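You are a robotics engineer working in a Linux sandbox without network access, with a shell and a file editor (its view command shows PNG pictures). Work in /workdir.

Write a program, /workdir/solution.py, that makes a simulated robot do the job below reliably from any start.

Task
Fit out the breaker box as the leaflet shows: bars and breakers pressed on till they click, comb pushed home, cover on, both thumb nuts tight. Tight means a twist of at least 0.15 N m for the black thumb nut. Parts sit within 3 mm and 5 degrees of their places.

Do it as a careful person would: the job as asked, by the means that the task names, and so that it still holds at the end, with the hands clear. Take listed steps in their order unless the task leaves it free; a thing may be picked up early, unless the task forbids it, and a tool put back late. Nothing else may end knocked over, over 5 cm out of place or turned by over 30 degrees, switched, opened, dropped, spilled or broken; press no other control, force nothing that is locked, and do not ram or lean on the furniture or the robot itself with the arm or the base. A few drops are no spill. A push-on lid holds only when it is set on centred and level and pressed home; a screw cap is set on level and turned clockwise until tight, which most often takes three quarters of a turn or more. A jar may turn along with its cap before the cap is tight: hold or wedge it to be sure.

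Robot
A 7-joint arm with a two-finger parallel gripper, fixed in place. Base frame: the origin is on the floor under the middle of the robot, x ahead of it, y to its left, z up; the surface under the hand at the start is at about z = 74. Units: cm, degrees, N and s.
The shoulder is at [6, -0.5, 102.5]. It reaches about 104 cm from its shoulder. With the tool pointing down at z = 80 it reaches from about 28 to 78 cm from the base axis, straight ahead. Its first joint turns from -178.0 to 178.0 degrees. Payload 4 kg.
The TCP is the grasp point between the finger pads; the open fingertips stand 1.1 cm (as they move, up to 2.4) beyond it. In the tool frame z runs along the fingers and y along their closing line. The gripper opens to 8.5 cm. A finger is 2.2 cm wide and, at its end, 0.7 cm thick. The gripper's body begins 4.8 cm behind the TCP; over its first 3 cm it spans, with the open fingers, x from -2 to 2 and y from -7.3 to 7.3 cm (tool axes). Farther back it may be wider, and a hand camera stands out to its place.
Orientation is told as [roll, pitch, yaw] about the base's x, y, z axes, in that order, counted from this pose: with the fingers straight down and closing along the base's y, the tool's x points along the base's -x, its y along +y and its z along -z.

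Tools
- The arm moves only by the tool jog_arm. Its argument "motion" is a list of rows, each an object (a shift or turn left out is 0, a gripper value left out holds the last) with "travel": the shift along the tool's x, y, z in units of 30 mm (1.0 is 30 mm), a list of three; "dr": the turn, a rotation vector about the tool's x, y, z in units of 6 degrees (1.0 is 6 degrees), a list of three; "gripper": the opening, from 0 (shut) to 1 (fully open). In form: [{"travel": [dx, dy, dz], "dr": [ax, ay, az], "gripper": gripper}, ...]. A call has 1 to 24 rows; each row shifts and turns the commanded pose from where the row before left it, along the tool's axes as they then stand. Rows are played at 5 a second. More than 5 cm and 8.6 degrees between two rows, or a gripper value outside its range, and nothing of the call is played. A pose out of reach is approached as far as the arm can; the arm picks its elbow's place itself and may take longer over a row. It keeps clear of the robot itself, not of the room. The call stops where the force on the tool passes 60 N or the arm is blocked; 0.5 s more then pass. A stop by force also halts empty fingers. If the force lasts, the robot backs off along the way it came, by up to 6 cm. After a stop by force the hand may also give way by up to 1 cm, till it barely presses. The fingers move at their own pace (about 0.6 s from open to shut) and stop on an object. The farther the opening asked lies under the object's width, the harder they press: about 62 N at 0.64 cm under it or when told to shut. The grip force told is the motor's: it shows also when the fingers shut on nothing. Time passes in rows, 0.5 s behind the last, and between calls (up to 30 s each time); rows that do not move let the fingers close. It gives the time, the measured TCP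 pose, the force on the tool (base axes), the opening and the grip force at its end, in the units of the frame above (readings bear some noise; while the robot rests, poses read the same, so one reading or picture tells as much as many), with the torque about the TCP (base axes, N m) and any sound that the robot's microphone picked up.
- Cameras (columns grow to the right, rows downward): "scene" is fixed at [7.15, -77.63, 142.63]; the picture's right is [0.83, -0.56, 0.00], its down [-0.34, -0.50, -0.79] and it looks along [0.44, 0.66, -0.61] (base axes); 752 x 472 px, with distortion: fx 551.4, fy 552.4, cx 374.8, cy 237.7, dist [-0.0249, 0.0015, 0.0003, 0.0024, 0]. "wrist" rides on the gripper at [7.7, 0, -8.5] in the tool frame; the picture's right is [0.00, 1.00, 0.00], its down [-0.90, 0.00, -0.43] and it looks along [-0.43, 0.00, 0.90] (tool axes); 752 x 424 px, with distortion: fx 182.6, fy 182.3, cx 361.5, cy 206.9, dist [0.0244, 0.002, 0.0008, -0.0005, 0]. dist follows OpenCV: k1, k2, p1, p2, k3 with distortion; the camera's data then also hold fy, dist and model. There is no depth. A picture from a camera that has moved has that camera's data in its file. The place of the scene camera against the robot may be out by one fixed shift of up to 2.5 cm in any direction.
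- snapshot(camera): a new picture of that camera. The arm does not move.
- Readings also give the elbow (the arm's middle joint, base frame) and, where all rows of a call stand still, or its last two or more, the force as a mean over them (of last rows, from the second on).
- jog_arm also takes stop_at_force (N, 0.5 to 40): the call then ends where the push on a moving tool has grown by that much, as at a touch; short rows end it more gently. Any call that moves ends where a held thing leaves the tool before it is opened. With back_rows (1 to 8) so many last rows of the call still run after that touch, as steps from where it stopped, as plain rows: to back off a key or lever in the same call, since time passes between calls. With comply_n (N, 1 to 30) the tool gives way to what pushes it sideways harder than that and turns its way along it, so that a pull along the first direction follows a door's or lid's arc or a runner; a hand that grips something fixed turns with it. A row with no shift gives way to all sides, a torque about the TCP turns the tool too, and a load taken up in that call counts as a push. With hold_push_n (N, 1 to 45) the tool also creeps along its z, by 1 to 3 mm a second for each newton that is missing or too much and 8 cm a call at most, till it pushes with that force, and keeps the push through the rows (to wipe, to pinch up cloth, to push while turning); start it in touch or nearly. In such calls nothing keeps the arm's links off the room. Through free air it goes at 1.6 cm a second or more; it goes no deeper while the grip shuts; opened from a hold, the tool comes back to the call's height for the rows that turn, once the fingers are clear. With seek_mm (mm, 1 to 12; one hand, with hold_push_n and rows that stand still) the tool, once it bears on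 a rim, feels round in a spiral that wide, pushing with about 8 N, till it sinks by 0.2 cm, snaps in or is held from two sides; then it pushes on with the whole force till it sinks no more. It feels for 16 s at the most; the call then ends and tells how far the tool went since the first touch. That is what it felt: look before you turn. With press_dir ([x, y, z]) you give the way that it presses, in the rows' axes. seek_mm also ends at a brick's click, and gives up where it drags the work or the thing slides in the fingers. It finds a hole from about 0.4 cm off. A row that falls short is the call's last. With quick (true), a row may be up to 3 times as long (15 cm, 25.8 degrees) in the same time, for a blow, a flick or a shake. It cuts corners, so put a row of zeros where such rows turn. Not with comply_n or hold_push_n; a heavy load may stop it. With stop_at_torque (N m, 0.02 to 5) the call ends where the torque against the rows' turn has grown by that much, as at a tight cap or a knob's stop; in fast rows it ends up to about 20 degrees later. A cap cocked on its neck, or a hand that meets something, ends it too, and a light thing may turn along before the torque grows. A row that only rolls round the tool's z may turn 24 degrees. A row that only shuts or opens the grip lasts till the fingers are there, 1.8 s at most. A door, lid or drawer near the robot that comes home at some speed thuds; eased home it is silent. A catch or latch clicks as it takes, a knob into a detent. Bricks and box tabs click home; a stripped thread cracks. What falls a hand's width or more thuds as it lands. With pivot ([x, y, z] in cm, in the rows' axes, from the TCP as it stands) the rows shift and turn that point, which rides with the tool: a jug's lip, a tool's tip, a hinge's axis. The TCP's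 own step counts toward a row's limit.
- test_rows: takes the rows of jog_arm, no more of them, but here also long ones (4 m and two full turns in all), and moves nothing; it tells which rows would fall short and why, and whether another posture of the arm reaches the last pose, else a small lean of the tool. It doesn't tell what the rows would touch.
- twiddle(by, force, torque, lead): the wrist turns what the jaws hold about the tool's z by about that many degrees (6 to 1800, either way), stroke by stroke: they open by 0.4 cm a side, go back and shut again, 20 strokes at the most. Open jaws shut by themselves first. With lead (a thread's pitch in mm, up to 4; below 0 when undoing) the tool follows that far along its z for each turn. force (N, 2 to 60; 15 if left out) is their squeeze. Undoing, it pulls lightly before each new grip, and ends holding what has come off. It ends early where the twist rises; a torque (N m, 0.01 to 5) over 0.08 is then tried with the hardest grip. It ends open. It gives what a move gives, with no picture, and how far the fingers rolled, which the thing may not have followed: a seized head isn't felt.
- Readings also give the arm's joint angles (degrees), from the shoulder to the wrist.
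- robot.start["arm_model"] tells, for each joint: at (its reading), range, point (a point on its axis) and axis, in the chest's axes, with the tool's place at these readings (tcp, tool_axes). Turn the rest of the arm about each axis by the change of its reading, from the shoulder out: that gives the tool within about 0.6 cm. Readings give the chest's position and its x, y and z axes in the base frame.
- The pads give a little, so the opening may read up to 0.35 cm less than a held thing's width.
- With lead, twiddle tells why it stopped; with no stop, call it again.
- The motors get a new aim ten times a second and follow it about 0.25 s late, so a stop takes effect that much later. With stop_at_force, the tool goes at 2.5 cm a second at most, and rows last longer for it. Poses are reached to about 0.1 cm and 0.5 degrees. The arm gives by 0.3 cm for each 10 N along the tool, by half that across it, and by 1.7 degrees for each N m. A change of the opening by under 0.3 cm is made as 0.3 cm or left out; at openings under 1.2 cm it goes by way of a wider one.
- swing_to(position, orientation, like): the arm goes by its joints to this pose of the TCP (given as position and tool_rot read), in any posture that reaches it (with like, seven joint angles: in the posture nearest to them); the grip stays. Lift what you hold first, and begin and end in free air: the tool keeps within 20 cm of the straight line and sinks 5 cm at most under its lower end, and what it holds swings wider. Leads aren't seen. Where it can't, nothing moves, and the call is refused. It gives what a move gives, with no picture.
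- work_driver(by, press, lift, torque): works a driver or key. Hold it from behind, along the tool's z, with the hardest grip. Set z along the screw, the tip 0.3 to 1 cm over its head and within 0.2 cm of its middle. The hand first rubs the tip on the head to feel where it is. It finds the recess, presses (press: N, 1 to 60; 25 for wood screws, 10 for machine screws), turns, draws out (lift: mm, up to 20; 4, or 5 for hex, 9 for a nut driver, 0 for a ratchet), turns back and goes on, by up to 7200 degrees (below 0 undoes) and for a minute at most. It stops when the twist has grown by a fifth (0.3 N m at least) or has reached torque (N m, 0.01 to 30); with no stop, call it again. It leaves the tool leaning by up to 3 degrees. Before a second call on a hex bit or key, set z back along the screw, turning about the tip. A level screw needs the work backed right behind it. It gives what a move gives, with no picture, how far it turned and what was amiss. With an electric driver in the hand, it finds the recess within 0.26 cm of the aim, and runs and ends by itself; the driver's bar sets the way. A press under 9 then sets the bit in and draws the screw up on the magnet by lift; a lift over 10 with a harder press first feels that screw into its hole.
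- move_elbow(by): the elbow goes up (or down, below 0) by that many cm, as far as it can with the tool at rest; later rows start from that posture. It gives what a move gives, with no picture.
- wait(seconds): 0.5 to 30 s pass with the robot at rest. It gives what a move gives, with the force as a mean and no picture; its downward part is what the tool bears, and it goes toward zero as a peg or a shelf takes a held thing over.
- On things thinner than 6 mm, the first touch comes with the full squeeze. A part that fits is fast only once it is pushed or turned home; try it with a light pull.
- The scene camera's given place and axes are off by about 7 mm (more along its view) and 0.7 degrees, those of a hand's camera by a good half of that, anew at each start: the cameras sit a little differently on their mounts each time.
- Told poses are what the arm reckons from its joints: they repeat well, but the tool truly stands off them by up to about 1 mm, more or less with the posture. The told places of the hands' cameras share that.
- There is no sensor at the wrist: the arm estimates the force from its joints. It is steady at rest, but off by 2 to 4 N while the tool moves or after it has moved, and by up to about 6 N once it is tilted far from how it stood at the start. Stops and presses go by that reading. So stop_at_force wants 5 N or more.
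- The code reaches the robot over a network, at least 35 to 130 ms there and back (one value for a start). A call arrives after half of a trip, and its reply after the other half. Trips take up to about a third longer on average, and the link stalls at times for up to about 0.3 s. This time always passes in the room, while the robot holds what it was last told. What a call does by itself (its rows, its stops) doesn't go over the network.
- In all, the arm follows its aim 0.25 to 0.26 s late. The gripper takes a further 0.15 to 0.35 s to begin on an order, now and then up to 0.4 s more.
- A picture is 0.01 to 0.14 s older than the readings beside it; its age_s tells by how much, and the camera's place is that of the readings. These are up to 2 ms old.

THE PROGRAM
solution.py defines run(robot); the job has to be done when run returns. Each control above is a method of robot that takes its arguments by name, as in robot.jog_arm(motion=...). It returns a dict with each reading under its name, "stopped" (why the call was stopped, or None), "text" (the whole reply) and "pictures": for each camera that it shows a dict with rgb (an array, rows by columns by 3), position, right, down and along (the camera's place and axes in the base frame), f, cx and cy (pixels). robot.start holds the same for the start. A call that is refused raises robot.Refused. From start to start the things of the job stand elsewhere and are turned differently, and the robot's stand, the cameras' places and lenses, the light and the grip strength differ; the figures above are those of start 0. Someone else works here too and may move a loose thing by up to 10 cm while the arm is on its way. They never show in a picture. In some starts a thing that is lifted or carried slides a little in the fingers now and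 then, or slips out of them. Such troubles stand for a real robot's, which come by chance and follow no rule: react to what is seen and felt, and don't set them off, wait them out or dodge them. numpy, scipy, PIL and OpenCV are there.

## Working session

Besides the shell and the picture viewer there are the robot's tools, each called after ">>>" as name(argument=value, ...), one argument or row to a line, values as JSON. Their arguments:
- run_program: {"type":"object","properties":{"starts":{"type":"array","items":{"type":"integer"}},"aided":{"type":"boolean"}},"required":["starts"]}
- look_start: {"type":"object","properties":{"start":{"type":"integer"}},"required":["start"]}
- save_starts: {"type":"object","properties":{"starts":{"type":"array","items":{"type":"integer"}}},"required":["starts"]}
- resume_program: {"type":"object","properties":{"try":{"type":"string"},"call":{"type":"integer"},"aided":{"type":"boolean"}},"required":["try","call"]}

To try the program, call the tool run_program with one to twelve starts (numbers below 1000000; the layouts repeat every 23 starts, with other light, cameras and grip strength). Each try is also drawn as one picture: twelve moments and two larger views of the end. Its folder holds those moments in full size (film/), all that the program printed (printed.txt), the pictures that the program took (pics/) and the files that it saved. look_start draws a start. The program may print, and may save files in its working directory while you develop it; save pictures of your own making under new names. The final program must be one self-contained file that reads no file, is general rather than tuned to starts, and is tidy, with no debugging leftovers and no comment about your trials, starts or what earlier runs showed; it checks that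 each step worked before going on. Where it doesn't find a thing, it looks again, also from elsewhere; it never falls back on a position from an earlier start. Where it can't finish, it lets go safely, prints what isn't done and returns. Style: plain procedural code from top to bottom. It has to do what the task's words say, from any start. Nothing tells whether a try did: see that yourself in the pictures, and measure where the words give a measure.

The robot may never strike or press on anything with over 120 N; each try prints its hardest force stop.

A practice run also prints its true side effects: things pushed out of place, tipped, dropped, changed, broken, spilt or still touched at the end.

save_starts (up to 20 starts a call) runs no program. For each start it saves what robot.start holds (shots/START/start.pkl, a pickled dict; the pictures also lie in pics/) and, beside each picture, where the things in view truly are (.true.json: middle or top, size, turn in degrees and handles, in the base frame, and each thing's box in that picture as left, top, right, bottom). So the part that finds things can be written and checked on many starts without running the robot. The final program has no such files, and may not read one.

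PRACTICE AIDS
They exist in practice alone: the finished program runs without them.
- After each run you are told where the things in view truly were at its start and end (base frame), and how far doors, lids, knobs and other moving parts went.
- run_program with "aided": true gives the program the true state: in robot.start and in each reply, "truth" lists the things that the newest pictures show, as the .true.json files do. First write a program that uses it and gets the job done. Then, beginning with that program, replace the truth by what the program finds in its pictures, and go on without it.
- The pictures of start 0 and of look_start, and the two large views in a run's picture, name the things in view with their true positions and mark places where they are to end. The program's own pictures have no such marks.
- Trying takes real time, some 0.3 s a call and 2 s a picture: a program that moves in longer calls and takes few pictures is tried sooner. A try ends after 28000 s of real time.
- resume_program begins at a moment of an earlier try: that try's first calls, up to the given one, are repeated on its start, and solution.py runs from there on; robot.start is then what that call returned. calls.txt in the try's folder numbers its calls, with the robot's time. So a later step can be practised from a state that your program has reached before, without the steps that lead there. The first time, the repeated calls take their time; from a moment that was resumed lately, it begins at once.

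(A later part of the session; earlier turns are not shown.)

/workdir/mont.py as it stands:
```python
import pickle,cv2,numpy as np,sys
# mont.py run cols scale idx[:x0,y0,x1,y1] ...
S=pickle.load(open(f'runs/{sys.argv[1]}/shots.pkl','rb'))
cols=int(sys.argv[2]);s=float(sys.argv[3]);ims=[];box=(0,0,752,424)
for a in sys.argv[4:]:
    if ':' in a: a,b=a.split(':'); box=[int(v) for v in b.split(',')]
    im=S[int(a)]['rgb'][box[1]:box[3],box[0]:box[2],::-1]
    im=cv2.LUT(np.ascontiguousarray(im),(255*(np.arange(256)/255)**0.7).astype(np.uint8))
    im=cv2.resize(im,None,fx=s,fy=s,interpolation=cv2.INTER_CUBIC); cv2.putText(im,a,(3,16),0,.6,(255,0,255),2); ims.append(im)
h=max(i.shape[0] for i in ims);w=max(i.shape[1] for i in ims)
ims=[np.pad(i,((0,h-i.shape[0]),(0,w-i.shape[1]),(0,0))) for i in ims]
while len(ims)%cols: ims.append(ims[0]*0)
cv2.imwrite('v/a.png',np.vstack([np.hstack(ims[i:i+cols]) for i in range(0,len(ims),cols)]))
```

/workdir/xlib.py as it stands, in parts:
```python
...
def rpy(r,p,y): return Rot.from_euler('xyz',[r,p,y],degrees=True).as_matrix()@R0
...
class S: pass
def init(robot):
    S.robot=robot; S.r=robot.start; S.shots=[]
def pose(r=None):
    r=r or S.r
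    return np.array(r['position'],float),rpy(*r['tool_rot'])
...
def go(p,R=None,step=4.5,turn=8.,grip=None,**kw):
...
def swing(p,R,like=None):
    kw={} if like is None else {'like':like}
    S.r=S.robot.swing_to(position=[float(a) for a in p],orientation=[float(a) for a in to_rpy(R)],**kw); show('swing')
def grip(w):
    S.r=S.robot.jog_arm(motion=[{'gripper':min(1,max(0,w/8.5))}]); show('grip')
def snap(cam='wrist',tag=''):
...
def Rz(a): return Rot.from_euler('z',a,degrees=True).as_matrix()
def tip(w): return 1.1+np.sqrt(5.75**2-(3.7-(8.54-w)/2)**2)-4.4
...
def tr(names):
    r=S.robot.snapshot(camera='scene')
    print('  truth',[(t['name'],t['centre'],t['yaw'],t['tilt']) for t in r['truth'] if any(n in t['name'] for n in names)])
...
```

View /workdir/v/a.png

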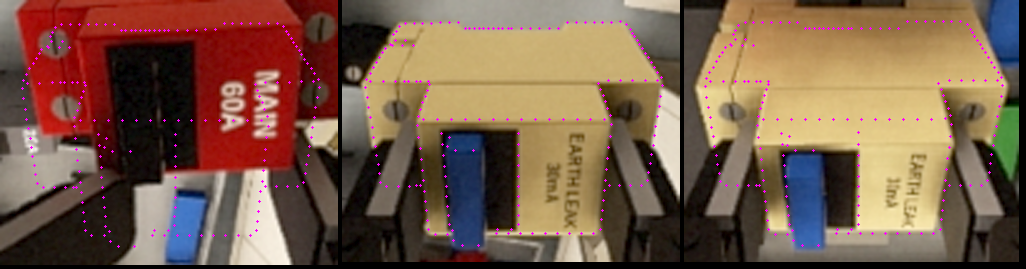

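```bash
cd /workdir
cat >> xlib.py <<'E'
def brief(tag=''):
    r=S.r; extra={k:v for k,v in r.items() if k not in('stopped','text','time_s','position','tool_rot','force','ft_torque','grip_width','grip_force','joint angles','elbow',"joints allow a turn about the tool's z of",'chest position','chest axes','truth','pictures','mean force')}
    print(tag,r['position'],r['tool_rot'],'F',r['force'],'T',r['ft_torque'],'w',r['grip_width'],r['grip_force'],r['stopped'] or '',extra or '')
def fine(p,R,gain=.7,n=4,say=False):
    go(p,R)
    for i in range(n):
        q,Q=pose(); e=np.array(p)-q; a=np.degrees(Rot.from_matrix(Q.T@R).as_rotvec())
        if say: print('   e',e.round(2),a.round(2))
        if np.linalg.norm(e)<.03 and np.linalg.norm(a)<.2: break
        S.r=S.robot.jog_arm(motion=[{'travel':(Q.T@e*gain/3).tolist(),'dr':(a*gain/6).tolist()}])
def find(name,near):
    r=S.robot.snapshot(camera='wrist'); c=[t for t in r['truth'] if name in t['name']]
    t=min(c,key=lambda t:np.hypot(t['centre'][0]-near[0],t['centre'][1]-near[1])); print('  see',name,t['centre'],t['yaw'],t['tilt'])
    return np.array([t['centre'][0]-.1,t['centre'][1]+.0,74]),t['yaw']
E
cat > body.py <<'E'
def run(robot):
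    init(robot)
    B=np.array([57.49,-17.77,74]);RB=Rz(-93.9)
    swing([50,0,105],rpy(0,0,180))
    for g in(1,.5):
        for p,y in(([55,-10,98],230),([58,5,96],260)): print('gain',g); fine(p,rpy(0,0,y),g,5,True)
    def put(name,o,x,off):
        print('==',name)
        go([*o,92],rpy(0,0,270),grip=6.4/8.5)
        for h in(8,4):
            o,yaw=find(name,o); R=rpy(0,0,yaw); Ro=Rz(yaw)
            g=np.array([off,0,4.6+tip(4.5)]); p=o+Ro@g
            go(p+[0,0,h],R)
        o,yaw=find(name,o); R=rpy(0,0,yaw); Ro=Rz(yaw); p=o+Ro@g
        fine(p+[0,0,3],R); fine(p,R); grip(0); go(p+[0,0,10])
        R=rpy(0,0,-93.9); p=B+RB@(g+[x,0,.95])
        go(p+[0,0,9],R); fine(p+[0,0,7] +RB@[.4,0,0],R); go(p+[0,0,1.2]+RB@[.4,0,0],R); fine(p+[0,0,1],R); snap(tag='above')
        for i in range(12):
            S.r=robot.jog_arm(motion=[{'travel':[0,0,(.7 if i==0 else .3)/3]},{},{}]); brief(str((pose()[0]-p).round(2)))
            if abs(S.r['force'][2])>46 or 'click' in S.r['text']: break
        S.r=robot.jog_arm(motion=[{'travel':[0,0,-S.r['force'][2]/22/3]},{},{}]); brief('eased')
        S.r=robot.jog_arm(motion=[{'travel':[0,0,-.5/3]},{},{}]); brief('pull')
        S.r=robot.jog_arm(motion=[{'travel':[0,0,.5/3]},{},{}])
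        grip(6); go(p+[0,0,8],R); snap(tag='after'); tr([name])
    put('red',(61.91,2.37),-5.4,0)
    put('leak',(61.59,9.82),-1.8,0)
    put('white',(49.7,12.1),.9,.35)
    put('grey',(54.5,-3.2),2.7,.35)
    put('grey',(51.6,22.1),4.5,.35)
    put('black b',(50.9,5.8),6.3,.35)
E
cat xlib.py body.py > solution.py
```

```text
(no output)
```

>>> run_program(
  starts=[0],
  aided=true,
)

```text
start 0: the program ran to its end; ended at 309 s after 322 calls; force stops 0; side effects: none; picture: runs/007_start0/film.png
truly, at the start (base frame, cm): breaker box base middle [57.6, -17.8, 77.8], turned -94.0 degrees; orange comb busbar middle [49.7, 29.7, 74.8], turned -12.0 degrees; breaker box cover middle [58.5, -45.0, 76.7], turned -90.0 degrees; red main switch middle [62.0, 2.4, 77.5], turned -86.0 degrees; earth leakage unit middle [61.7, 9.8, 77.5], turned -82.0 degrees; white breaker middle [49.8, 12.1, 77.5], turned -96.0 degrees; grey breaker middle [54.5, -3.2, 77.5], turned -84.0 degrees; grey breaker middle [51.7, 22.1, 77.5], turned -92.0 degrees; black breaker middle [50.9, 5.8, 77.5], turned -90.0 degrees; blue neutral bar middle [62.5, 33.3, 74.7], turned 179.0 degrees; green earth bar middle [60.8, 22.9, 74.7], turned -112.0 degrees; black thumb nut middle [45.4, -26.1, 74.7], turned 73.0 degrees; black thumb nut middle [47.2, -33.2, 74.7], turned 113.0 degrees; leaflet middle [77.6, 31.0, 87.3], turned 90.0 degrees
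truly, at the end (base frame, cm): breaker box base middle [57.6, -17.8, 77.8], turned -94.0 degrees; orange comb busbar middle [49.7, 29.7, 74.8], turned -12.0 degrees; breaker box cover middle [58.5, -45.0, 76.7], turned -90.0 degrees; red main switch middle [58.0, -12.3, 78.3], turned -94.0 degrees; earth leakage unit middle [57.7, -15.9, 78.3], turned -94.0 degrees; white breaker middle [57.6, -18.6, 78.3], turned -94.0 degrees; grey breaker middle [57.4, -20.4, 78.3], turned -94.0 degrees; grey breaker middle [57.3, -22.2, 78.3], turned -94.0 degrees; black breaker middle [57.2, -24.3, 78.3], turned -94.0 degrees; blue neutral bar middle [62.5, 33.3, 74.7], turned 179.0 degrees; green earth bar middle [60.8, 22.9, 74.7], turned -112.0 degrees; black thumb nut middle [45.4, -26.1, 74.7], turned 73.0 degrees; black thumb nut middle [47.2, -33.2, 74.7], turned 113.0 degrees; leaflet middle [77.4, -14.0, 87.3], turned -90.0 degrees; leaflet middle [77.6, -59.0, 87.3], turned 90.0 degrees
0.05, 0.16, 0.01] w 4.48 61.4  
pull [57.24, -22.72, 81.51] [0.2, 0.1, -93.7] F [2.4, -4.2, 4.0] T [-0.04, 0.03, 0.03] w 4.48 61.3  
grip t 257.8 p [57.24, -22.72, 81.5] r [0.2, 0.1, -93.7] F [-0.5, 0.2, -0.6] g 5.98 0.0 q [-17.5, 47.1, 12.0, 80.0, -11.1, 54.0, 118.5] stop None [] {}
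  truth [('grey breaker', [57.4, -20.4, 78.3], -94.0, 0), ('grey breaker', [57.3, -22.4, 78.3], -94.0, 0)]
== black b
  see black b [50.9, 5.8, 77.5] -90.0 0
  see black b [50.9, 5.8, 77.5] -90.0 0
  see black b [50.9, 5.8, 77.5] -90.0 0
grip t 274.5 p [50.77, 5.36, 80.82] r [0.2, 0.0, -90.3] F [-1.1, 0.1, -0.4] g 4.51 61.2 q [12.2, 36.8, 8.1, 104.4, -7.6, 39.1, 90.0] stop None [] {}
[0.05 0.04 0.99] [57.09, -24.36, 82.74] [-0.6, 0.1, -93.9] F [-2.1, 1.8, 13.7] T [-0.08, 0.29, -0.04] w 4.48 62.0  
[0.09 0.02 0.96] [57.13, -24.38, 82.71] [-0.9, 0.1, -93.9] F [-2.6, 2.2, 17.6] T [-0.03, 0.48, -0.09] w 4.48 61.9  
[0.12 0.02 0.95] [57.16, -24.38, 82.7] [-1.0, 0.1, -94.0] F [-2.1, 1.9, 22.7] T [0.1, 0.68, -0.08] w 4.48 61.2  
[0.18 0.01 0.92] [57.22, -24.39, 82.67] [-1.3, 0.1, -94.0] F [-3.5, 1.8, 25.3] T [0.27, 0.71, 0.05] w 4.48 62.0  
[ 0.3  -0.02  0.78] [57.34, -24.42, 82.53] [-1.1, 0.0, -94.0] F [-2.6, 2.3, 27.6] T [0.1, 0.63, 0.02] w 4.51 61.6  
[ 0.34 -0.02  0.75] [57.38, -24.42, 82.5] [-1.4, -0.1, -94.0] F [-3.4, 3.5, 31.7] T [0.07, 0.82, -0.01] w 4.51 62.2  
[ 0.1  -0.14 -0.34] [57.14, -24.54, 81.41] [0.0, 0.0, -93.8] F [-3.5, -1.6, 19.5] T [0.24, 0.25, 0.2] w 4.48 61.9  {'heard': 'snap'}
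[ 0.1  -0.29 -0.36] [57.14, -24.69, 81.39] [0.0, 0.0, -93.8] F [-6.0, -2.1, 24.7] T [0.25, 0.26, 0.28] w 4.48 62.0  
[ 0.1  -0.29 -0.36] [57.14, -24.69, 81.39] [0.0, 0.0, -93.8] F [-7.5, -1.3, 29.4] T [0.29, 0.34, 0.29] w 4.48 61.3  
[ 0.1  -0.29 -0.36] [57.14, -24.69, 81.39] [0.0, 0.0, -93.8] F [-9.1, -0.4, 34.2] T [0.31, 0.41, 0.29] w 4.48 61.6  
[ 0.11 -0.29 -0.36] [57.15, -24.69, 81.39] [0.0, 0.0, -93.8] F [-10.7, 0.3, 39.2] T [0.34, 0.46, 0.28] w 4.48 61.8  
[ 0.11 -0.29 -0.36] [57.15, -24.69, 81.39] [0.0, 0.0, -93.8] F [-12.3, 1.2, 44.2] T [0.36, 0.54, 0.28] w 4.48 62.0  
eased [57.14, -24.69, 81.39] [0.0, 0.0, -93.8] F [-1.5, -4.1, 11.6] T [0.17, 0.09, 0.28] w 4.48 61.9  
pull [57.14, -24.69, 81.39] [0.0, 0.0, -93.8] F [1.0, -5.1, 3.4] T [0.12, -0.03, 0.26] w 4.48 61.9  
grip t 307.7 p [57.14, -24.69, 81.38] r [0.0, 0.0, -93.8] F [-0.1, -0.4, -0.1] g 5.98 0.0 q [-19.9, 48.1, 11.1, 78.0, -10.0, 54.9, 119.3] stop None [] {}
  truth [('black breaker', [57.2, -24.3, 78.3], -94.0, 0)]
```

```bash
cd /workdir; d=$(ls -d runs/* | tail -1); echo $d; grep -v '^grip' $d/printed.txt | cut -c1-190 | head -90
```

```text
runs/007_start0
swing t 7.5 p [50.04, 0.01, 105.03] r [0.2, -0.1, -179.9] F [-0.7, 1.4, -0.2] g 8.5 0.1 q [26.0, 20.3, 37.4, 84.4, -12.1, 79.6, 12.1] stop None [] {}
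gain 1
   e [ 0.04 -0.02  0.1 ] [-0.3 -0.1  0.1]
   e [-0.05 -0.01 -0.03] [ 0.3 -0.2 -0. ]
   e [0.08 0.02 0.02] [-0.2 -0.1  0. ]
   e [ 0.   -0.03  0.06] [0.2 0.2 0. ]
   e [-0.02  0.01 -0.08] [ 0.2  0.1 -0.1]
gain 1
   e [-0.03 -0.01 -0.02] [-0.1  0.3 -0.2]
   e [0.04 0.03 0.11] [ 0.1 -0.1 -0. ]
   e [-0.01 -0.06 -0.08] [ 0.1 -0.1  0.1]
   e [-0.02  0.08  0.07] [ 0.1 -0.1 -0. ]
   e [ 0.   -0.03 -0.06] [-0.1  0.4 -0. ]
gain 0.5
   e [0.07 0.08 0.04] [-0.3 -0.2  0. ]
   e [-0.02 -0.04  0.  ] [ 0.2 -0.1  0.1]
   e [-0.03 -0.05  0.01] [ 0.1 -0.   0.1]
   e [0.02 0.01 0.03] [ 0.1 -0.   0.1]
   e [ 0.   -0.03  0.02] [-0.4  0.1 -0. ]
gain 0.5
   e [-0.05  0.03  0.01] [-0.3  0.4 -0. ]
   e [-0.04  0.01  0.02] [-0.1 -0.3 -0.1]
   e [-0.04  0.03  0.01] [-0.1 -0.3 -0.1]
   e [-0.04  0.02  0.  ] [-0.3  0.2 -0.1]
   e [ 0.02 -0.06  0.  ] [-0.3  0.2 -0.1]
== red
  see red [62.0, 2.4, 77.5] -86.0 0
  see red [62.0, 2.4, 77.5] -86.0 0
  see red [62.0, 2.4, 77.5] -86.0 0
[0.01 0.03 0.34] [57.87, -12.35, 82.09] [0.3, -0.3, -93.7] F [-0.1, 0.1, -1.6] T [-0.02, 0.03, -0.04] w 4.51 60.8  
[0.02 0.07 0.03] [57.88, -12.31, 81.78] [0.4, -0.1, -93.7] F [0.0, 2.3, -2.6] T [-0.23, 0.08, 0.04] w 4.51 61.2  
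[ 0.04  0.05 -0.09] [57.9, -12.33, 81.66] [0.4, 0.0, -93.7] F [0.1, 3.8, 2.1] T [-0.06, 0.06, 0.06] w 4.51 61.2  
[ 0.07  0.05 -0.1 ] [57.93, -12.33, 81.65] [0.4, 0.0, -93.7] F [-0.7, 4.3, 6.0] T [-0.09, 0.18, 0.05] w 4.51 61.2  
[ 0.09  0.05 -0.11] [57.95, -12.33, 81.64] [0.3, 0.0, -93.7] F [-2.3, 4.4, 11.5] T [-0.02, 0.25, 0.05] w 4.51 60.8  
[ 0.08  0.06 -0.13] [57.94, -12.32, 81.62] [0.3, 0.0, -93.7] F [-4.0, 4.8, 16.5] T [-0.02, 0.35, 0.08] w 4.51 61.3  
[ 0.09  0.05 -0.14] [57.95, -12.33, 81.61] [0.2, 0.1, -93.6] F [-5.6, 5.0, 21.5] T [0.06, 0.41, 0.1] w 4.51 61.4  
[ 0.1   0.13 -0.24] [57.96, -12.25, 81.51] [0.1, -0.3, -93.7] F [-7.2, 7.2, 26.2] T [-0.25, 0.43, 0.0] w 4.51 61.3  {'heard': 'snap'}
[ 0.1   0.13 -0.24] [57.96, -12.25, 81.51] [0.1, -0.3, -93.7] F [-7.7, 7.6, 30.8] T [-0.26, 0.51, -0.02] w 4.51 61.2  
[ 0.1   0.13 -0.25] [57.96, -12.25, 81.5] [0.1, -0.3, -93.7] F [-9.4, 7.9, 36.0] T [-0.28, 0.6, 0.03] w 4.51 61.3  
[ 0.11  0.13 -0.25] [57.97, -12.25, 81.5] [0.1, -0.3, -93.7] F [-10.8, 8.1, 40.9] T [-0.2, 0.66, -0.06] w 4.51 61.5  
[ 0.11  0.13 -0.25] [57.97, -12.25, 81.5] [0.1, -0.3, -93.7] F [-12.4, 8.7, 46.2] T [-0.24, 0.74, 0.02] w 4.51 61.5  
eased [57.96, -12.25, 81.51] [0.1, -0.3, -93.7] F [-1.1, 6.0, 10.3] T [-0.26, 0.24, -0.03] w 4.51 61.4  
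pull [57.96, -12.25, 81.51] [0.1, -0.3, -93.7] F [1.6, 5.3, 1.5] T [-0.31, 0.1, -0.06] w 4.51 61.5  
  truth [('red main switch', [58.0, -12.3, 78.3], -94.0, 0)]
== leak
  see leak [61.7, 9.8, 77.5] -82.0 0
  see leak [61.7, 9.8, 77.5] -82.0 0
  see leak [61.7, 9.8, 77.5] -82.0 0
[ 0.02 -0.02  0.3 ] [57.63, -15.99, 82.05] [0.1, 0.1, -93.5] F [0.0, -0.4, -1.0] T [0.01, 0.03, -0.02] w 4.51 61.8  
[ 0.02 -0.03  0.01] [57.63, -16.0, 81.76] [0.2, 0.0, -93.5] F [0.5, -0.6, -1.8] T [0.02, -0.1, 0.04] w 4.51 61.4  
[ 0.05 -0.04 -0.17] [57.66, -16.01, 81.58] [0.1, 0.0, -93.5] F [-0.3, 0.4, 3.2] T [-0.14, 0.07, 0.06] w 4.51 61.1  
[ 0.09 -0.05 -0.18] [57.7, -16.02, 81.57] [0.1, 0.0, -93.5] F [-0.8, 0.8, 7.9] T [-0.15, 0.2, 0.03] w 4.51 61.7  
[ 0.1  -0.05 -0.18] [57.71, -16.02, 81.57] [0.1, -0.1, -93.6] F [-1.8, 0.8, 12.9] T [-0.17, 0.26, 0.02] w 4.51 61.9  
[ 0.1  -0.05 -0.18] [57.71, -16.02, 81.57] [0.1, -0.1, -93.7] F [-3.3, 1.4, 17.9] T [-0.14, 0.34, -0.03] w 4.51 62.0  
[ 0.11 -0.06 -0.18] [57.72, -16.03, 81.57] [0.0, -0.1, -93.9] F [-4.9, 2.0, 23.0] T [-0.09, 0.41, -0.04] w 4.51 61.6  
[ 0.12 -0.06 -0.18] [57.73, -16.03, 81.57] [0.0, -0.1, -93.9] F [-5.9, 2.0, 26.3] T [-0.02, 0.47, -0.04] w 4.51 61.4  
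[ 0.12 -0.07 -0.19] [57.73, -16.04, 81.56] [0.0, -0.1, -93.9] F [-7.4, 2.7, 31.3] T [-0.03, 0.56, -0.08] w 4.51 61.4  
[ 0.13 -0.07 -0.19] [57.74, -16.04, 81.56] [-0.1, -0.1, -94.0] F [-9.1, 3.2, 36.4] T [0.01, 0.65, -0.08] w 4.51 61.3  
[ 0.13 -0.09 -0.2 ] [57.74, -16.06, 81.55] [-0.1, 0.1, -94.0] F [-10.6, 4.0, 41.4] T [0.07, 0.71, -0.09] w 4.51 61.8  
[ 0.09 -0.03 -0.31] [57.7, -16.0, 81.44] [0.0, -0.1, -93.9] F [-13.4, 4.8, 46.1] T [0.01, 0.62, -0.1] w 4.51 61.7  {'heard': 'snap'}
eased [57.69, -16.0, 81.44] [0.0, -0.1, -93.9] F [-1.3, 0.6, 11.8] T [-0.05, 0.22, -0.09] w 4.51 61.2  
pull [57.69, -16.0, 81.44] [0.0, -0.1, -93.9] F [2.2, -0.7, 3.2] T [-0.12, 0.07, -0.07] w 4.51 61.2  
  truth [('earth leakage unit', [57.7, -16.0, 78.3], -94.0, 0)]
== white
  see white [49.8, 12.1, 77.5] -96.0 0
  see white [49.8, 12.1, 77.5] -96.0 0
  see white [49.8, 12.1, 77.5] -96.0 0
[ 0.05 -0.05  0.95] [57.45, -19.07, 82.7] [-0.9, -0.1, -93.8] F [-2.2, 1.6, 11.3] T [-0.04, 0.42, 0.05] w 4.48 61.4  
[ 0.08 -0.06  0.93] [57.48, -19.08, 82.68] [-1.1, -0.1, -93.8] F [-2.9, 1.0, 15.0] T [0.1, 0.51, 0.08] w 4.48 61.5  
[ 0.11 -0.08  0.9 ] [57.51, -19.1, 82.65] [-1.3, -0.1, -93.7] F [-2.9, 0.9, 19.4] T [0.05, 0.78, -0.04] w 4.48 62.1  
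[ 0.16 -0.08  0.88] [57.56, -19.1, 82.63] [-1.5, -0.1, -93.8] F [-3.6, 0.5, 23.8] T [0.21, 0.9, 0.16] w 4.48 61.8  
[ 0.24 -0.08  0.8 ] [57.64, -19.1, 82.55] [-1.5, -0.2, -93.8] F [-2.5, 2.7, 25.4] T [0.1, 1.06, -0.08] w 4.51 61.3  
[ 0.3  -0.06  0.74] [57.7, -19.08, 82.49] [-1.6, -0.4, -93.9] F [-2.0, 2.3, 29.5] T [0.11, 1.29, -0.05] w 4.51 61.5  
[ 0.09 -0.08 -0.3 ] [57.49, -19.1, 81.45] [0.2, -0.2, -93.8] F [-6.4, 2.5, 20.8] T [-0.06, 0.18, 0.08] w 4.48 61.7  {'heard': 'snap'}
[ 0.09 -0.08 -0.3 ] [57.49, -19.1, 81.45] [0.2, -0.2, -93.8] F [-7.6, 2.9, 25.5] T [-0.06, 0.26, 0.07] w 4.48 62.2  
[ 0.09 -0.08 -0.3 ] [57.49, -19.1, 81.45] [0.2, -0.2, -93.8] F [-9.5, 3.4, 30.6] T [0.01, 0.33, 0.07] w 4.48 61.4  
[ 0.09 -0.08 -0.3 ] [57.49, -19.1, 81.45] [0.2, -0.2, -93.8] F [-10.5, 3.9, 35.1] T [0.0, 0.4, 0.09] w 4.48 61.9  
[ 0.09 -0.08 -0.3 ] [57.49, -19.1, 81.45] [0.2, -0.2, -93.8] F [-12.5, 4.6, 41.2] T [0.12, 0.59, 0.12] w 4.48 61.4  
[ 0.1  -0.08 -0.3 ] [57.5, -19.1, 81.45] [0.2, -0.2, -93.8] F [-13.5, 5.5, 46.6] T [0.14, 0.76, 0.13] w 4.48 61.5  
eased [57.49, -19.1, 81.45] [0.2, -0.2, -93.8] F [-1.7, 1.3, 9.6] T [-0.08, 0.19, 0.11] w 4.48 61.3  
pull [57.49, -19.1, 81.45] [0.2, -0.2, -93.8] F [2.4, -0.7, 2.3] T [-0.11, 0.0, 0.1] w 4.48 61.6  
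  truth [('white breaker', [57.6, -18.7, 78.3], -94.0, 0)]
== grey
  see grey [54.5, -3.2, 77.5] -84.0 0
  see grey [54.5, -3.2, 77.5] -84.0 0
  see grey [54.5, -3.2, 77.5] -84.0 0
[-0.02  0.01  0.27] [57.26, -20.8, 82.02] [-0.1, 0.0, -94.4] F [0.3, 0.4, 1.6] T [-0.11, 0.21, 0.09] w 4.48 61.5  
[ 0.04 -0.03  0.05] [57.32, -20.84, 81.8] [0.1, -0.1, -94.4] F [1.1, -0.7, 0.1] T [-0.12, -0.12, 0.04] w 4.48 60.6  
[ 0.08 -0.03 -0.12] [57.36, -20.84, 81.63] [0.0, 0.0, -94.4] F [-0.6, -0.8, 3.5] T [0.08, -0.09, 0.03] w 4.48 61.1  
[ 0.07 -0.02 -0.12] [57.35, -20.83, 81.63] [0.1, 0.0, -94.4] F [-1.2, -1.1, 7.2] T [0.1, -0.13, 0.02] w 4.48 61.8  
```

```bash
cd /workdir
cat > body.py <<'E'
def run(robot):
    init(robot)
    B=np.array([57.59,-17.77,74]);RB=Rz(-93.9)
    go([55,-15,98]); go([50,28,96],rpy(0,0,180-12.3),grip=3/8.5)
    o,yaw=find('comb',(50,30)); R=rpy(0,0,180-12.3)
    p=np.array([49.57,29.315,74+.85+tip(1.2)])
    fine(p+[0,0,4],R,n=0); snap(tag='pre'); fine(p,R,n=0); grip(0); go(p+[0,0,12]); snap(tag='held')
    R=rpy(0,0,180-93.9); g=np.array([0,0,.85+tip(1.2)])
    p=B+RB@(g+[1.8,-5.8,2.2]); go(p+[0,0,12],R); go(p+[0,0,.5],R); snap(tag='above'); go(p+[0,0,-.2],R,stop_at_force=6); brief('down'); 
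    grip(1.8); brief('open'); go(p+[0,0,6],R); snap(tag='set'); tr(['comb','base'])
    R=rpy(0,0,180-93.9+90)
    p=B+RB@np.array([1.8,-8.2,2.5+tip(4)]); go(p+[0,0,7],R,grip=4/8.5); go(p,R); snap(tag='push')
    for i in range(16):
        q,Q=pose(); S.r=robot.jog_arm(motion=[{'travel':(Q.T@RB[:,1]*(.7 if i<2 else .2)/3).tolist()},{},{}]); brief(str((RB.T@(pose()[0]-B)).round(2)))
        if np.linalg.norm(S.r['force'])>46 or 'heard' in S.r: break
    tr(['comb','base'])
    go(p,R); go(p+[0,0,9],R); snap(tag='after'); tr(['comb','base','breaker'])
E
cat xlib.py body.py > solution.py
```

```text
(no output)
```

>>> resume_program(
  try="007_start0",
  call=322,
  aided=true,
)

```text
start 0: the program ran to its end; ended at 353 s after 41 calls; force stops 0; side effects: none; picture: runs/008_start0/film.png
truly, at the start (base frame, cm): breaker box base middle [57.6, -17.8, 77.8], turned -94.0 degrees; orange comb busbar middle [49.7, 29.7, 74.8], turned -12.0 degrees; breaker box cover middle [58.5, -45.0, 76.7], turned -90.0 degrees; red main switch middle [62.0, 2.4, 77.5], turned -86.0 degrees; earth leakage unit middle [61.7, 9.8, 77.5], turned -82.0 degrees; white breaker middle [49.8, 12.1, 77.5], turned -96.0 degrees; grey breaker middle [54.5, -3.2, 77.5], turned -84.0 degrees; grey breaker middle [51.7, 22.1, 77.5], turned -92.0 degrees; black breaker middle [50.9, 5.8, 77.5], turned -90.0 degrees; blue neutral bar middle [62.5, 33.3, 74.7], turned 179.0 degrees; green earth bar middle [60.8, 22.9, 74.7], turned -112.0 degrees; black thumb nut middle [45.4, -26.1, 74.7], turned 73.0 degrees; black thumb nut middle [47.2, -33.2, 74.7], turned 113.0 degrees; leaflet middle [77.6, 31.0, 87.3], turned 90.0 degrees
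truly, at the end (base frame, cm): breaker box base middle [59.0, -17.9, 77.8], turned -93.0 degrees; orange comb busbar middle [54.6, -19.5, 76.8], turned -93.0 degrees; breaker box cover middle [58.5, -45.0, 76.7], turned -90.0 degrees; red main switch middle [59.3, -12.3, 78.3], turned -93.0 degrees; earth leakage unit middle [59.1, -16.0, 78.3], turned -93.0 degrees; white breaker middle [58.9, -18.7, 78.3], turned -93.0 degrees; grey breaker middle [58.8, -20.5, 78.3], turned -93.0 degrees; grey breaker middle [58.7, -22.3, 78.3], turned -93.0 degrees; black breaker middle [58.6, -24.3, 78.3], turned -93.0 degrees; blue neutral bar middle [62.5, 33.3, 74.7], turned 179.0 degrees; green earth bar middle [60.8, 22.9, 74.7], turned -112.0 degrees; black thumb nut middle [45.4, -26.1, 74.7], turned 73.0 degrees; black thumb nut middle [47.2, -33.2, 74.7], turned 113.0 degrees; leaflet middle [77.4, -14.0, 87.3], turned -90.0 degrees
9, 0.12] w 1.75 0.0  
  truth [('breaker box base', [57.6, -17.8, 77.8], -94.0, 0), ('orange comb busbar', [51.8, -19.3, 76.8], -94.0, 0)]
[ 1.71 -7.47  4.72] [50.02, -18.97, 78.72] [0.1, -0.1, 176.3] F [-1.9, 0.2, -0.9] T [-0.09, -0.21, 0.19] w 4.03 0.1  
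[ 1.77 -6.83  4.73] [50.66, -19.07, 78.73] [0.1, -0.1, 176.3] F [-0.9, 1.0, 0.2] T [-0.29, -0.04, 0.16] w 4.03 0.0  
[ 1.76 -6.59  4.73] [50.9, -19.08, 78.73] [0.1, -0.1, 176.3] F [-1.1, 1.5, -0.7] T [-0.34, -0.09, 0.14] w 4.03 0.1  
[ 1.74 -6.46  4.72] [51.03, -19.07, 78.72] [0.1, -0.1, 176.3] F [-1.4, 0.4, -1.2] T [-0.19, -0.2, 0.16] w 4.03 0.1  
[ 1.74 -6.38  4.74] [51.11, -19.07, 78.74] [0.0, -0.2, 176.3] F [-3.4, 0.9, 0.1] T [-0.22, -0.07, 0.12] w 4.09 0.6  
[ 1.74 -6.37  4.75] [51.12, -19.07, 78.75] [0.0, -0.5, 176.3] F [-6.2, 0.9, 0.9] T [-0.22, -0.04, 0.13] w 4.09 0.0  
[ 1.75 -6.36  4.75] [51.13, -19.08, 78.75] [0.0, -0.7, 176.3] F [-9.8, 1.5, 2.3] T [-0.18, 0.03, 0.14] w 4.09 0.4  
[ 1.75 -6.35  4.75] [51.14, -19.08, 78.75] [0.0, -1.0, 176.3] F [-13.9, 2.4, 3.6] T [-0.19, 0.09, 0.14] w 4.09 0.5  
[ 1.74 -6.34  4.76] [51.15, -19.08, 78.76] [-0.1, -1.2, 176.3] F [-16.2, 2.1, 4.6] T [-0.19, 0.1, 0.16] w 4.09 0.3  
[ 1.74 -6.33  4.76] [51.16, -19.08, 78.76] [-0.1, -1.4, 176.2] F [-19.5, 2.9, 5.9] T [-0.26, 0.16, 0.17] w 4.09 0.8  
[ 1.76 -6.32  4.76] [51.16, -19.1, 78.76] [-0.1, -1.7, 176.2] F [-23.1, 3.3, 7.4] T [-0.2, 0.15, 0.19] w 4.09 1.0  
[ 1.76 -6.31  4.76] [51.17, -19.1, 78.76] [-0.1, -1.8, 176.2] F [-25.4, 3.1, 8.5] T [-0.23, 0.18, 0.22] w 4.09 0.6  
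[ 1.8  -5.94  4.73] [51.54, -19.16, 78.73] [-0.2, -1.7, 176.4] F [-23.9, 2.6, 9.0] T [-0.08, -0.06, 0.27] w 4.09 0.9  
[ 1.84 -5.9   4.72] [51.58, -19.2, 78.72] [-0.2, -1.8, 176.4] F [-26.6, 3.2, 10.1] T [-0.11, -0.07, 0.3] w 4.09 1.2  
[ 1.83 -4.99  4.7 ] [52.49, -19.26, 78.7] [-0.1, -1.0, 176.6] F [-13.1, 1.5, 4.2] T [-0.19, 0.07, 0.31] w 4.09 0.2  
[ 1.83 -4.99  4.7 ] [52.49, -19.26, 78.7] [-0.2, -1.2, 176.6] F [-15.9, 2.7, 5.5] T [-0.24, 0.09, 0.34] w 4.09 0.3  
  truth [('breaker box base', [59.0, -17.9, 77.8], -93.0, 0), ('orange comb busbar', [54.6, -19.5, 76.8], -93.0, 0)]
  truth [('breaker box base', [59.0, -17.9, 77.8], -93.0, 0), ('orange comb busbar', [54.6, -19.5, 76.8], -93.0, 0), ('breaker box cover', [58.5, -45.0, 76.7], -90.0, 0), ('white breaker', [58.9, -18.7, 78.3], -93.0, 0), ('grey breaker', [58.8, -20.5, 78.3], -93.0, 0), ('grey breaker', [58.7, -22.3, 78.3], -93.0, 0), ('black breaker', [58.6, -24.3, 78.3], -93.0, 0)]
```

```bash
cd /workdir
cat > body.py <<'E'
def run(robot):
    init(robot)
    B=np.array([59.0,-17.9,74]);RB=Rz(-93)
    ph=14; Rx=Rot.from_euler('x',ph,degrees=True).as_matrix(); c=Rx[:,1]; a=-Rx[:,2]
    R=RB@Rx@rpy(0,0,0); t=np.array([1.8,-1.645,5.71]); W=lambda v:B+RB@v
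    go([55,-19,95],rpy(0,0,220),grip=1); go(W(t-8*a),R); snap(tag='pre')
    go(W(t-1*a+.4*c),R); brief('a'); go(W(t-1*a-.1*c),R); brief('b'); go(W(t-.1*c),R); brief('c'); snap(tag='in')
    for w in(8.1,7.8,7.4,0):
        grip(w); brief('w')
        if 'heard' in S.r: break
    snap(tag='shut'); grip(8.5); go(W(t-8*a),R); snap(tag='after'); tr(['comb','base','breaker'])
    print('cover')
    B=np.array([59.0,-17.9,74]); C=np.array([58.46,-45.02,74]); RC=Rz(-90.2)
    g=np.array([0,3.85,4.15+tip(1.2)]); R=rpy(0,0,-90.2); p=C+RC@g
    go([55,-25,98],R,grip=3/8.5); go(p+[0,0,8],R); snap(tag='pre'); go(p,R); grip(0); snap(tag='gripped'); go(p+[0,0,2],R,step=1); brief('lift'); go(p+[0,0,13],R,step=2); brief('lift'); snap(tag='held'); tr(['cover'])
    R=rpy(0,0,-93); p=B+RB@(g+[0,0,2]); go(p+[0,0,10],R,step=2); snap(tag='above'); tr(['cover']); go(p+[0,0,6.2],R,step=2); snap(tag='above')
    for i in range(3):
        go(p+[0,0,(2.5,1,-.5)[i]],R,step=.5,stop_at_force=8); brief(str((pose()[0]-p).round(2))); snap(tag='down')
        if S.r['stopped']: break
    tr(['cover','base'])
E
cat xlib.py body.py > solution.py
```

```text
(no output)
```

>>> resume_program(
  try="008_start0",
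  call=363,
  aided=true,
)

```text
start 0: the program ran to its end; ended at 388 s after 38 calls; force stops 0; side effects: cu cover is still touched; cu leak is still touched; picture: runs/009_start0/film.png
truly, at the start (base frame, cm): breaker box base middle [57.6, -17.8, 77.8], turned -94.0 degrees; orange comb busbar middle [49.7, 29.7, 74.8], turned -12.0 degrees; breaker box cover middle [58.5, -45.0, 76.7], turned -90.0 degrees; red main switch middle [62.0, 2.4, 77.5], turned -86.0 degrees; earth leakage unit middle [61.7, 9.8, 77.5], turned -82.0 degrees; white breaker middle [49.8, 12.1, 77.5], turned -96.0 degrees; grey breaker middle [54.5, -3.2, 77.5], turned -84.0 degrees; grey breaker middle [51.7, 22.1, 77.5], turned -92.0 degrees; black breaker middle [50.9, 5.8, 77.5], turned -90.0 degrees; blue neutral bar middle [62.5, 33.3, 74.7], turned 179.0 degrees; green earth bar middle [60.8, 22.9, 74.7], turned -112.0 degrees; black thumb nut middle [45.4, -26.1, 74.7], turned 73.0 degrees; black thumb nut middle [47.2, -33.2, 74.7], turned 113.0 degrees; leaflet middle [77.6, 31.0, 87.3], turned 90.0 degrees
truly, at the end (base frame, cm): breaker box base middle [59.0, -17.9, 77.8], turned -93.0 degrees; breaker box cover middle [59.0, -17.9, 79.1], turned -93.0 degrees; red main switch middle [59.3, -12.3, 78.3], turned -93.0 degrees; earth leakage unit middle [59.1, -16.0, 78.3], turned -93.0 degrees; white breaker middle [58.9, -18.7, 78.3], turned -93.0 degrees; grey breaker middle [58.8, -20.5, 78.3], turned -93.0 degrees; grey breaker middle [58.7, -22.3, 78.3], turned -93.0 degrees; black breaker middle [58.6, -24.3, 78.3], turned -93.0 degrees; blue neutral bar middle [62.5, 33.3, 74.7], turned 179.0 degrees; green earth bar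 middle [60.8, 22.9, 74.7], turned -112.0 degrees; black thumb nut middle [45.4, -26.1, 74.7], turned 73.0 degrees; black thumb nut middle [47.2, -33.2, 74.7], turned 113.0 degrees; leaflet middle [77.4, -14.0, 87.3], turned -90.0 degrees; black top ring middle [101.0, -29.0, 74.8], turned 90.0 degrees; leaflet middle [77.6, -59.0, 87.3], turned 90.0 degrees; clear front pane middle [102.0, 1.7, 82.5], turned 180.0 degrees
5, -0.05, 0.13] w 7.53 3.3  
grip t 364.9 p [57.77, -19.63, 80.36] r [14.4, -0.3, -93.2] F [6.1, -0.1, 8.6] g 6.79 60.9 q [-25.4, 41.1, -2.9, 98.4, -6.1, 27.0, 115.4] stop None [] {}
w [57.77, -19.63, 80.36] [14.4, -0.3, -93.2] F [6.1, -0.1, 8.6] T [-0.02, -0.25, 0.06] w 6.79 60.9  
grip t 366.9 p [57.75, -19.61, 80.41] r [14.0, -0.5, -93.2] F [-0.7, 0.1, -0.3] g 8.5 0.0 q [-24.9, 41.1, -2.5, 98.1, -5.8, 27.6, 114.9] stop None [] {}
  truth [('breaker box base', [59.0, -17.9, 77.8], -93.0, 0), ('orange comb busbar', [54.6, -19.5, 76.8], -93.0, 0), ('breaker box cover', [58.5, -45.0, 76.7], -90.0, 0), ('white breaker', [58.9, -18.7, 78.3], -93.0, 0), ('grey breaker', [58.8, -20.5, 78.3], -93.0, 0), ('grey breaker', [58.7, -22.3, 78.3], -93.0, 0), ('black breaker', [58.6, -24.3, 78.3], -93.0, 0)]
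cover
grip t 374.1 p [62.26, -45.03, 80.54] r [-0.2, 0.0, -90.3] F [-0.6, -0.7, -0.4] g 1.4 62.2 q [-38.7, 75.4, 0.2, 17.4, -0.1, 87.2, 128.4] stop None [] {}
lift [62.35, -45.11, 82.73] [0.1, -0.1, -90.4] F [-0.4, 0.3, -3.1] T [-0.03, -0.09, 0.08] w 1.4 61.5  
lift [62.14, -44.93, 88.05] [0.4, -0.3, -90.4] F [0.5, 0.1, -2.6] T [-0.07, -0.09, -0.14] w 1.4 61.8  {'out of reach, approached as far as the arm can': 'row 4 (row 4: joint 4 at its end (1 is at the shoulder); short by 1.9 cm and 0.0 degrees)'}
  truth [('breaker box cover', [58.3, -44.9, 84.2], -90.0, 1)]
  truth [('breaker box cover', [58.9, -17.8, 88.8], -93.0, 0)]
[ 0.05 -0.02  2.46] [62.89, -18.12, 85.06] [-0.1, -0.1, -93.1] F [-0.7, 0.3, -0.7] T [-0.07, -0.14, 0.0] w 1.4 61.7  
[-0.01 -0.01  1.04] [62.83, -18.11, 83.64] [0.2, 0.3, -93.1] F [-0.6, 1.3, -1.1] T [-0.26, -0.25, 0.02] w 1.4 61.7  
go t 387.5 p [62.89, -18.09, 82.98] r [0.1, -0.1, -93.1] F [-1.1, 0.4, 0.7] g 1.4 61.6 q [-16.6, 50.1, 2.3, 69.5, -1.9, 60.3, 105.9] stop stopped in row 4: the force on the tool changed by as much as was asked; the commanded pose now lies on the row's line, as far along as the tool got [] {}
[0.05 0.01 0.38] [62.89, -18.09, 82.98] [0.1, -0.1, -93.1] F [-1.1, 0.4, 0.7] T [-0.09, -0.19, 0.02] w 1.4 61.6 stopped in row 4: the force on the tool changed by as much as was asked; the commanded pose now lies on the row's line, as far along as the tool got {'stopped in row 4': "the force on the tool changed by as much as was asked; the commanded pose now lies on the row's line, as far along as the tool got"}
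  truth [('breaker box base', [59.0, -17.9, 77.8], -93.0, 0), ('breaker box cover', [59.0, -17.9, 79.1], -93.0, 0)]
```

```bash
cd /workdir; d=$(ls -d runs/* | tail -1); echo $d; grep -v '^grip' $d/printed.txt | cut -c1-250 | head -40; tail -1 runs/008_start0/calls.txt; tail -1 $d/calls.txt
```

```text
runs/009_start0
a [57.37, -19.59, 80.76] [13.8, -0.1, -92.9] F [-1.9, 0.9, 1.5] T [-0.2, -0.31, 0.16] w 8.5 0.1  
b [56.97, -19.6, 80.65] [14.1, 0.4, -93.0] F [-0.6, 0.6, 1.3] T [-0.14, -0.05, 0.13] w 8.5 0.1  
c [57.18, -19.63, 79.69] [13.9, -0.1, -93.0] F [-0.9, 0.0, 1.8] T [0.02, -0.14, 0.1] w 8.5 0.0  
w [57.27, -19.58, 79.73] [14.0, -0.1, -92.9] F [0.7, 0.7, 2.6] T [-0.1, -0.18, 0.09] w 8.12 1.1  
w [57.35, -19.6, 79.87] [14.2, -0.2, -93.0] F [3.3, -0.1, 2.9] T [-0.05, -0.06, 0.1] w 7.88 2.6  
w [57.49, -19.61, 80.03] [14.5, -0.3, -92.9] F [4.9, 0.6, 4.1] T [-0.15, -0.05, 0.13] w 7.53 3.3  
w [57.77, -19.63, 80.36] [14.4, -0.3, -93.2] F [6.1, -0.1, 8.6] T [-0.02, -0.25, 0.06] w 6.79 60.9  
  truth [('breaker box base', [59.0, -17.9, 77.8], -93.0, 0), ('orange comb busbar', [54.6, -19.5, 76.8], -93.0, 0), ('breaker box cover', [58.5, -45.0, 76.7], -90.0, 0), ('white breaker', [58.9, -18.7, 78.3], -93.0, 0), ('grey breaker', [58.8, -20.5
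cover
lift [62.35, -45.11, 82.73] [0.1, -0.1, -90.4] F [-0.4, 0.3, -3.1] T [-0.03, -0.09, 0.08] w 1.4 61.5  
lift [62.14, -44.93, 88.05] [0.4, -0.3, -90.4] F [0.5, 0.1, -2.6] T [-0.07, -0.09, -0.14] w 1.4 61.8  {'out of reach, approached as far as the arm can': 'row 4 (row 4: joint 4 at its end (1 is at the shoulder); short by 1.9 cm and 0.0 degrees)'}
  truth [('breaker box cover', [58.3, -44.9, 84.2], -90.0, 1)]
  truth [('breaker box cover', [58.9, -17.8, 88.8], -93.0, 0)]
[ 0.05 -0.02  2.46] [62.89, -18.12, 85.06] [-0.1, -0.1, -93.1] F [-0.7, 0.3, -0.7] T [-0.07, -0.14, 0.0] w 1.4 61.7  
[-0.01 -0.01  1.04] [62.83, -18.11, 83.64] [0.2, 0.3, -93.1] F [-0.6, 1.3, -1.1] T [-0.26, -0.25, 0.02] w 1.4 61.7  
go t 387.5 p [62.89, -18.09, 82.98] r [0.1, -0.1, -93.1] F [-1.1, 0.4, 0.7] g 1.4 61.6 q [-16.6, 50.1, 2.3, 69.5, -1.9, 60.3, 105.9] stop stopped in row 4: the force on the tool changed by as much as was asked; the commanded pose now lies on the row'
[0.05 0.01 0.38] [62.89, -18.09, 82.98] [0.1, -0.1, -93.1] F [-1.1, 0.4, 0.7] T [-0.09, -0.19, 0.02] w 1.4 61.6 stopped in row 4: the force on the tool changed by as much as was asked; the commanded pose now lies on the row's line, as far along as th
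  truth [('breaker box base', [59.0, -17.9, 77.8], -93.0, 0), ('breaker box cover', [59.0, -17.9, 79.1], -93.0, 0)]
363 353.2 s snapshot
401 387.6 s snapshot
```

```bash
cd /workdir; python3 mont.py 009_start0 3 1.3 0:170,0,560,330 1 2 6 8 11
```

```text
(no output)
```

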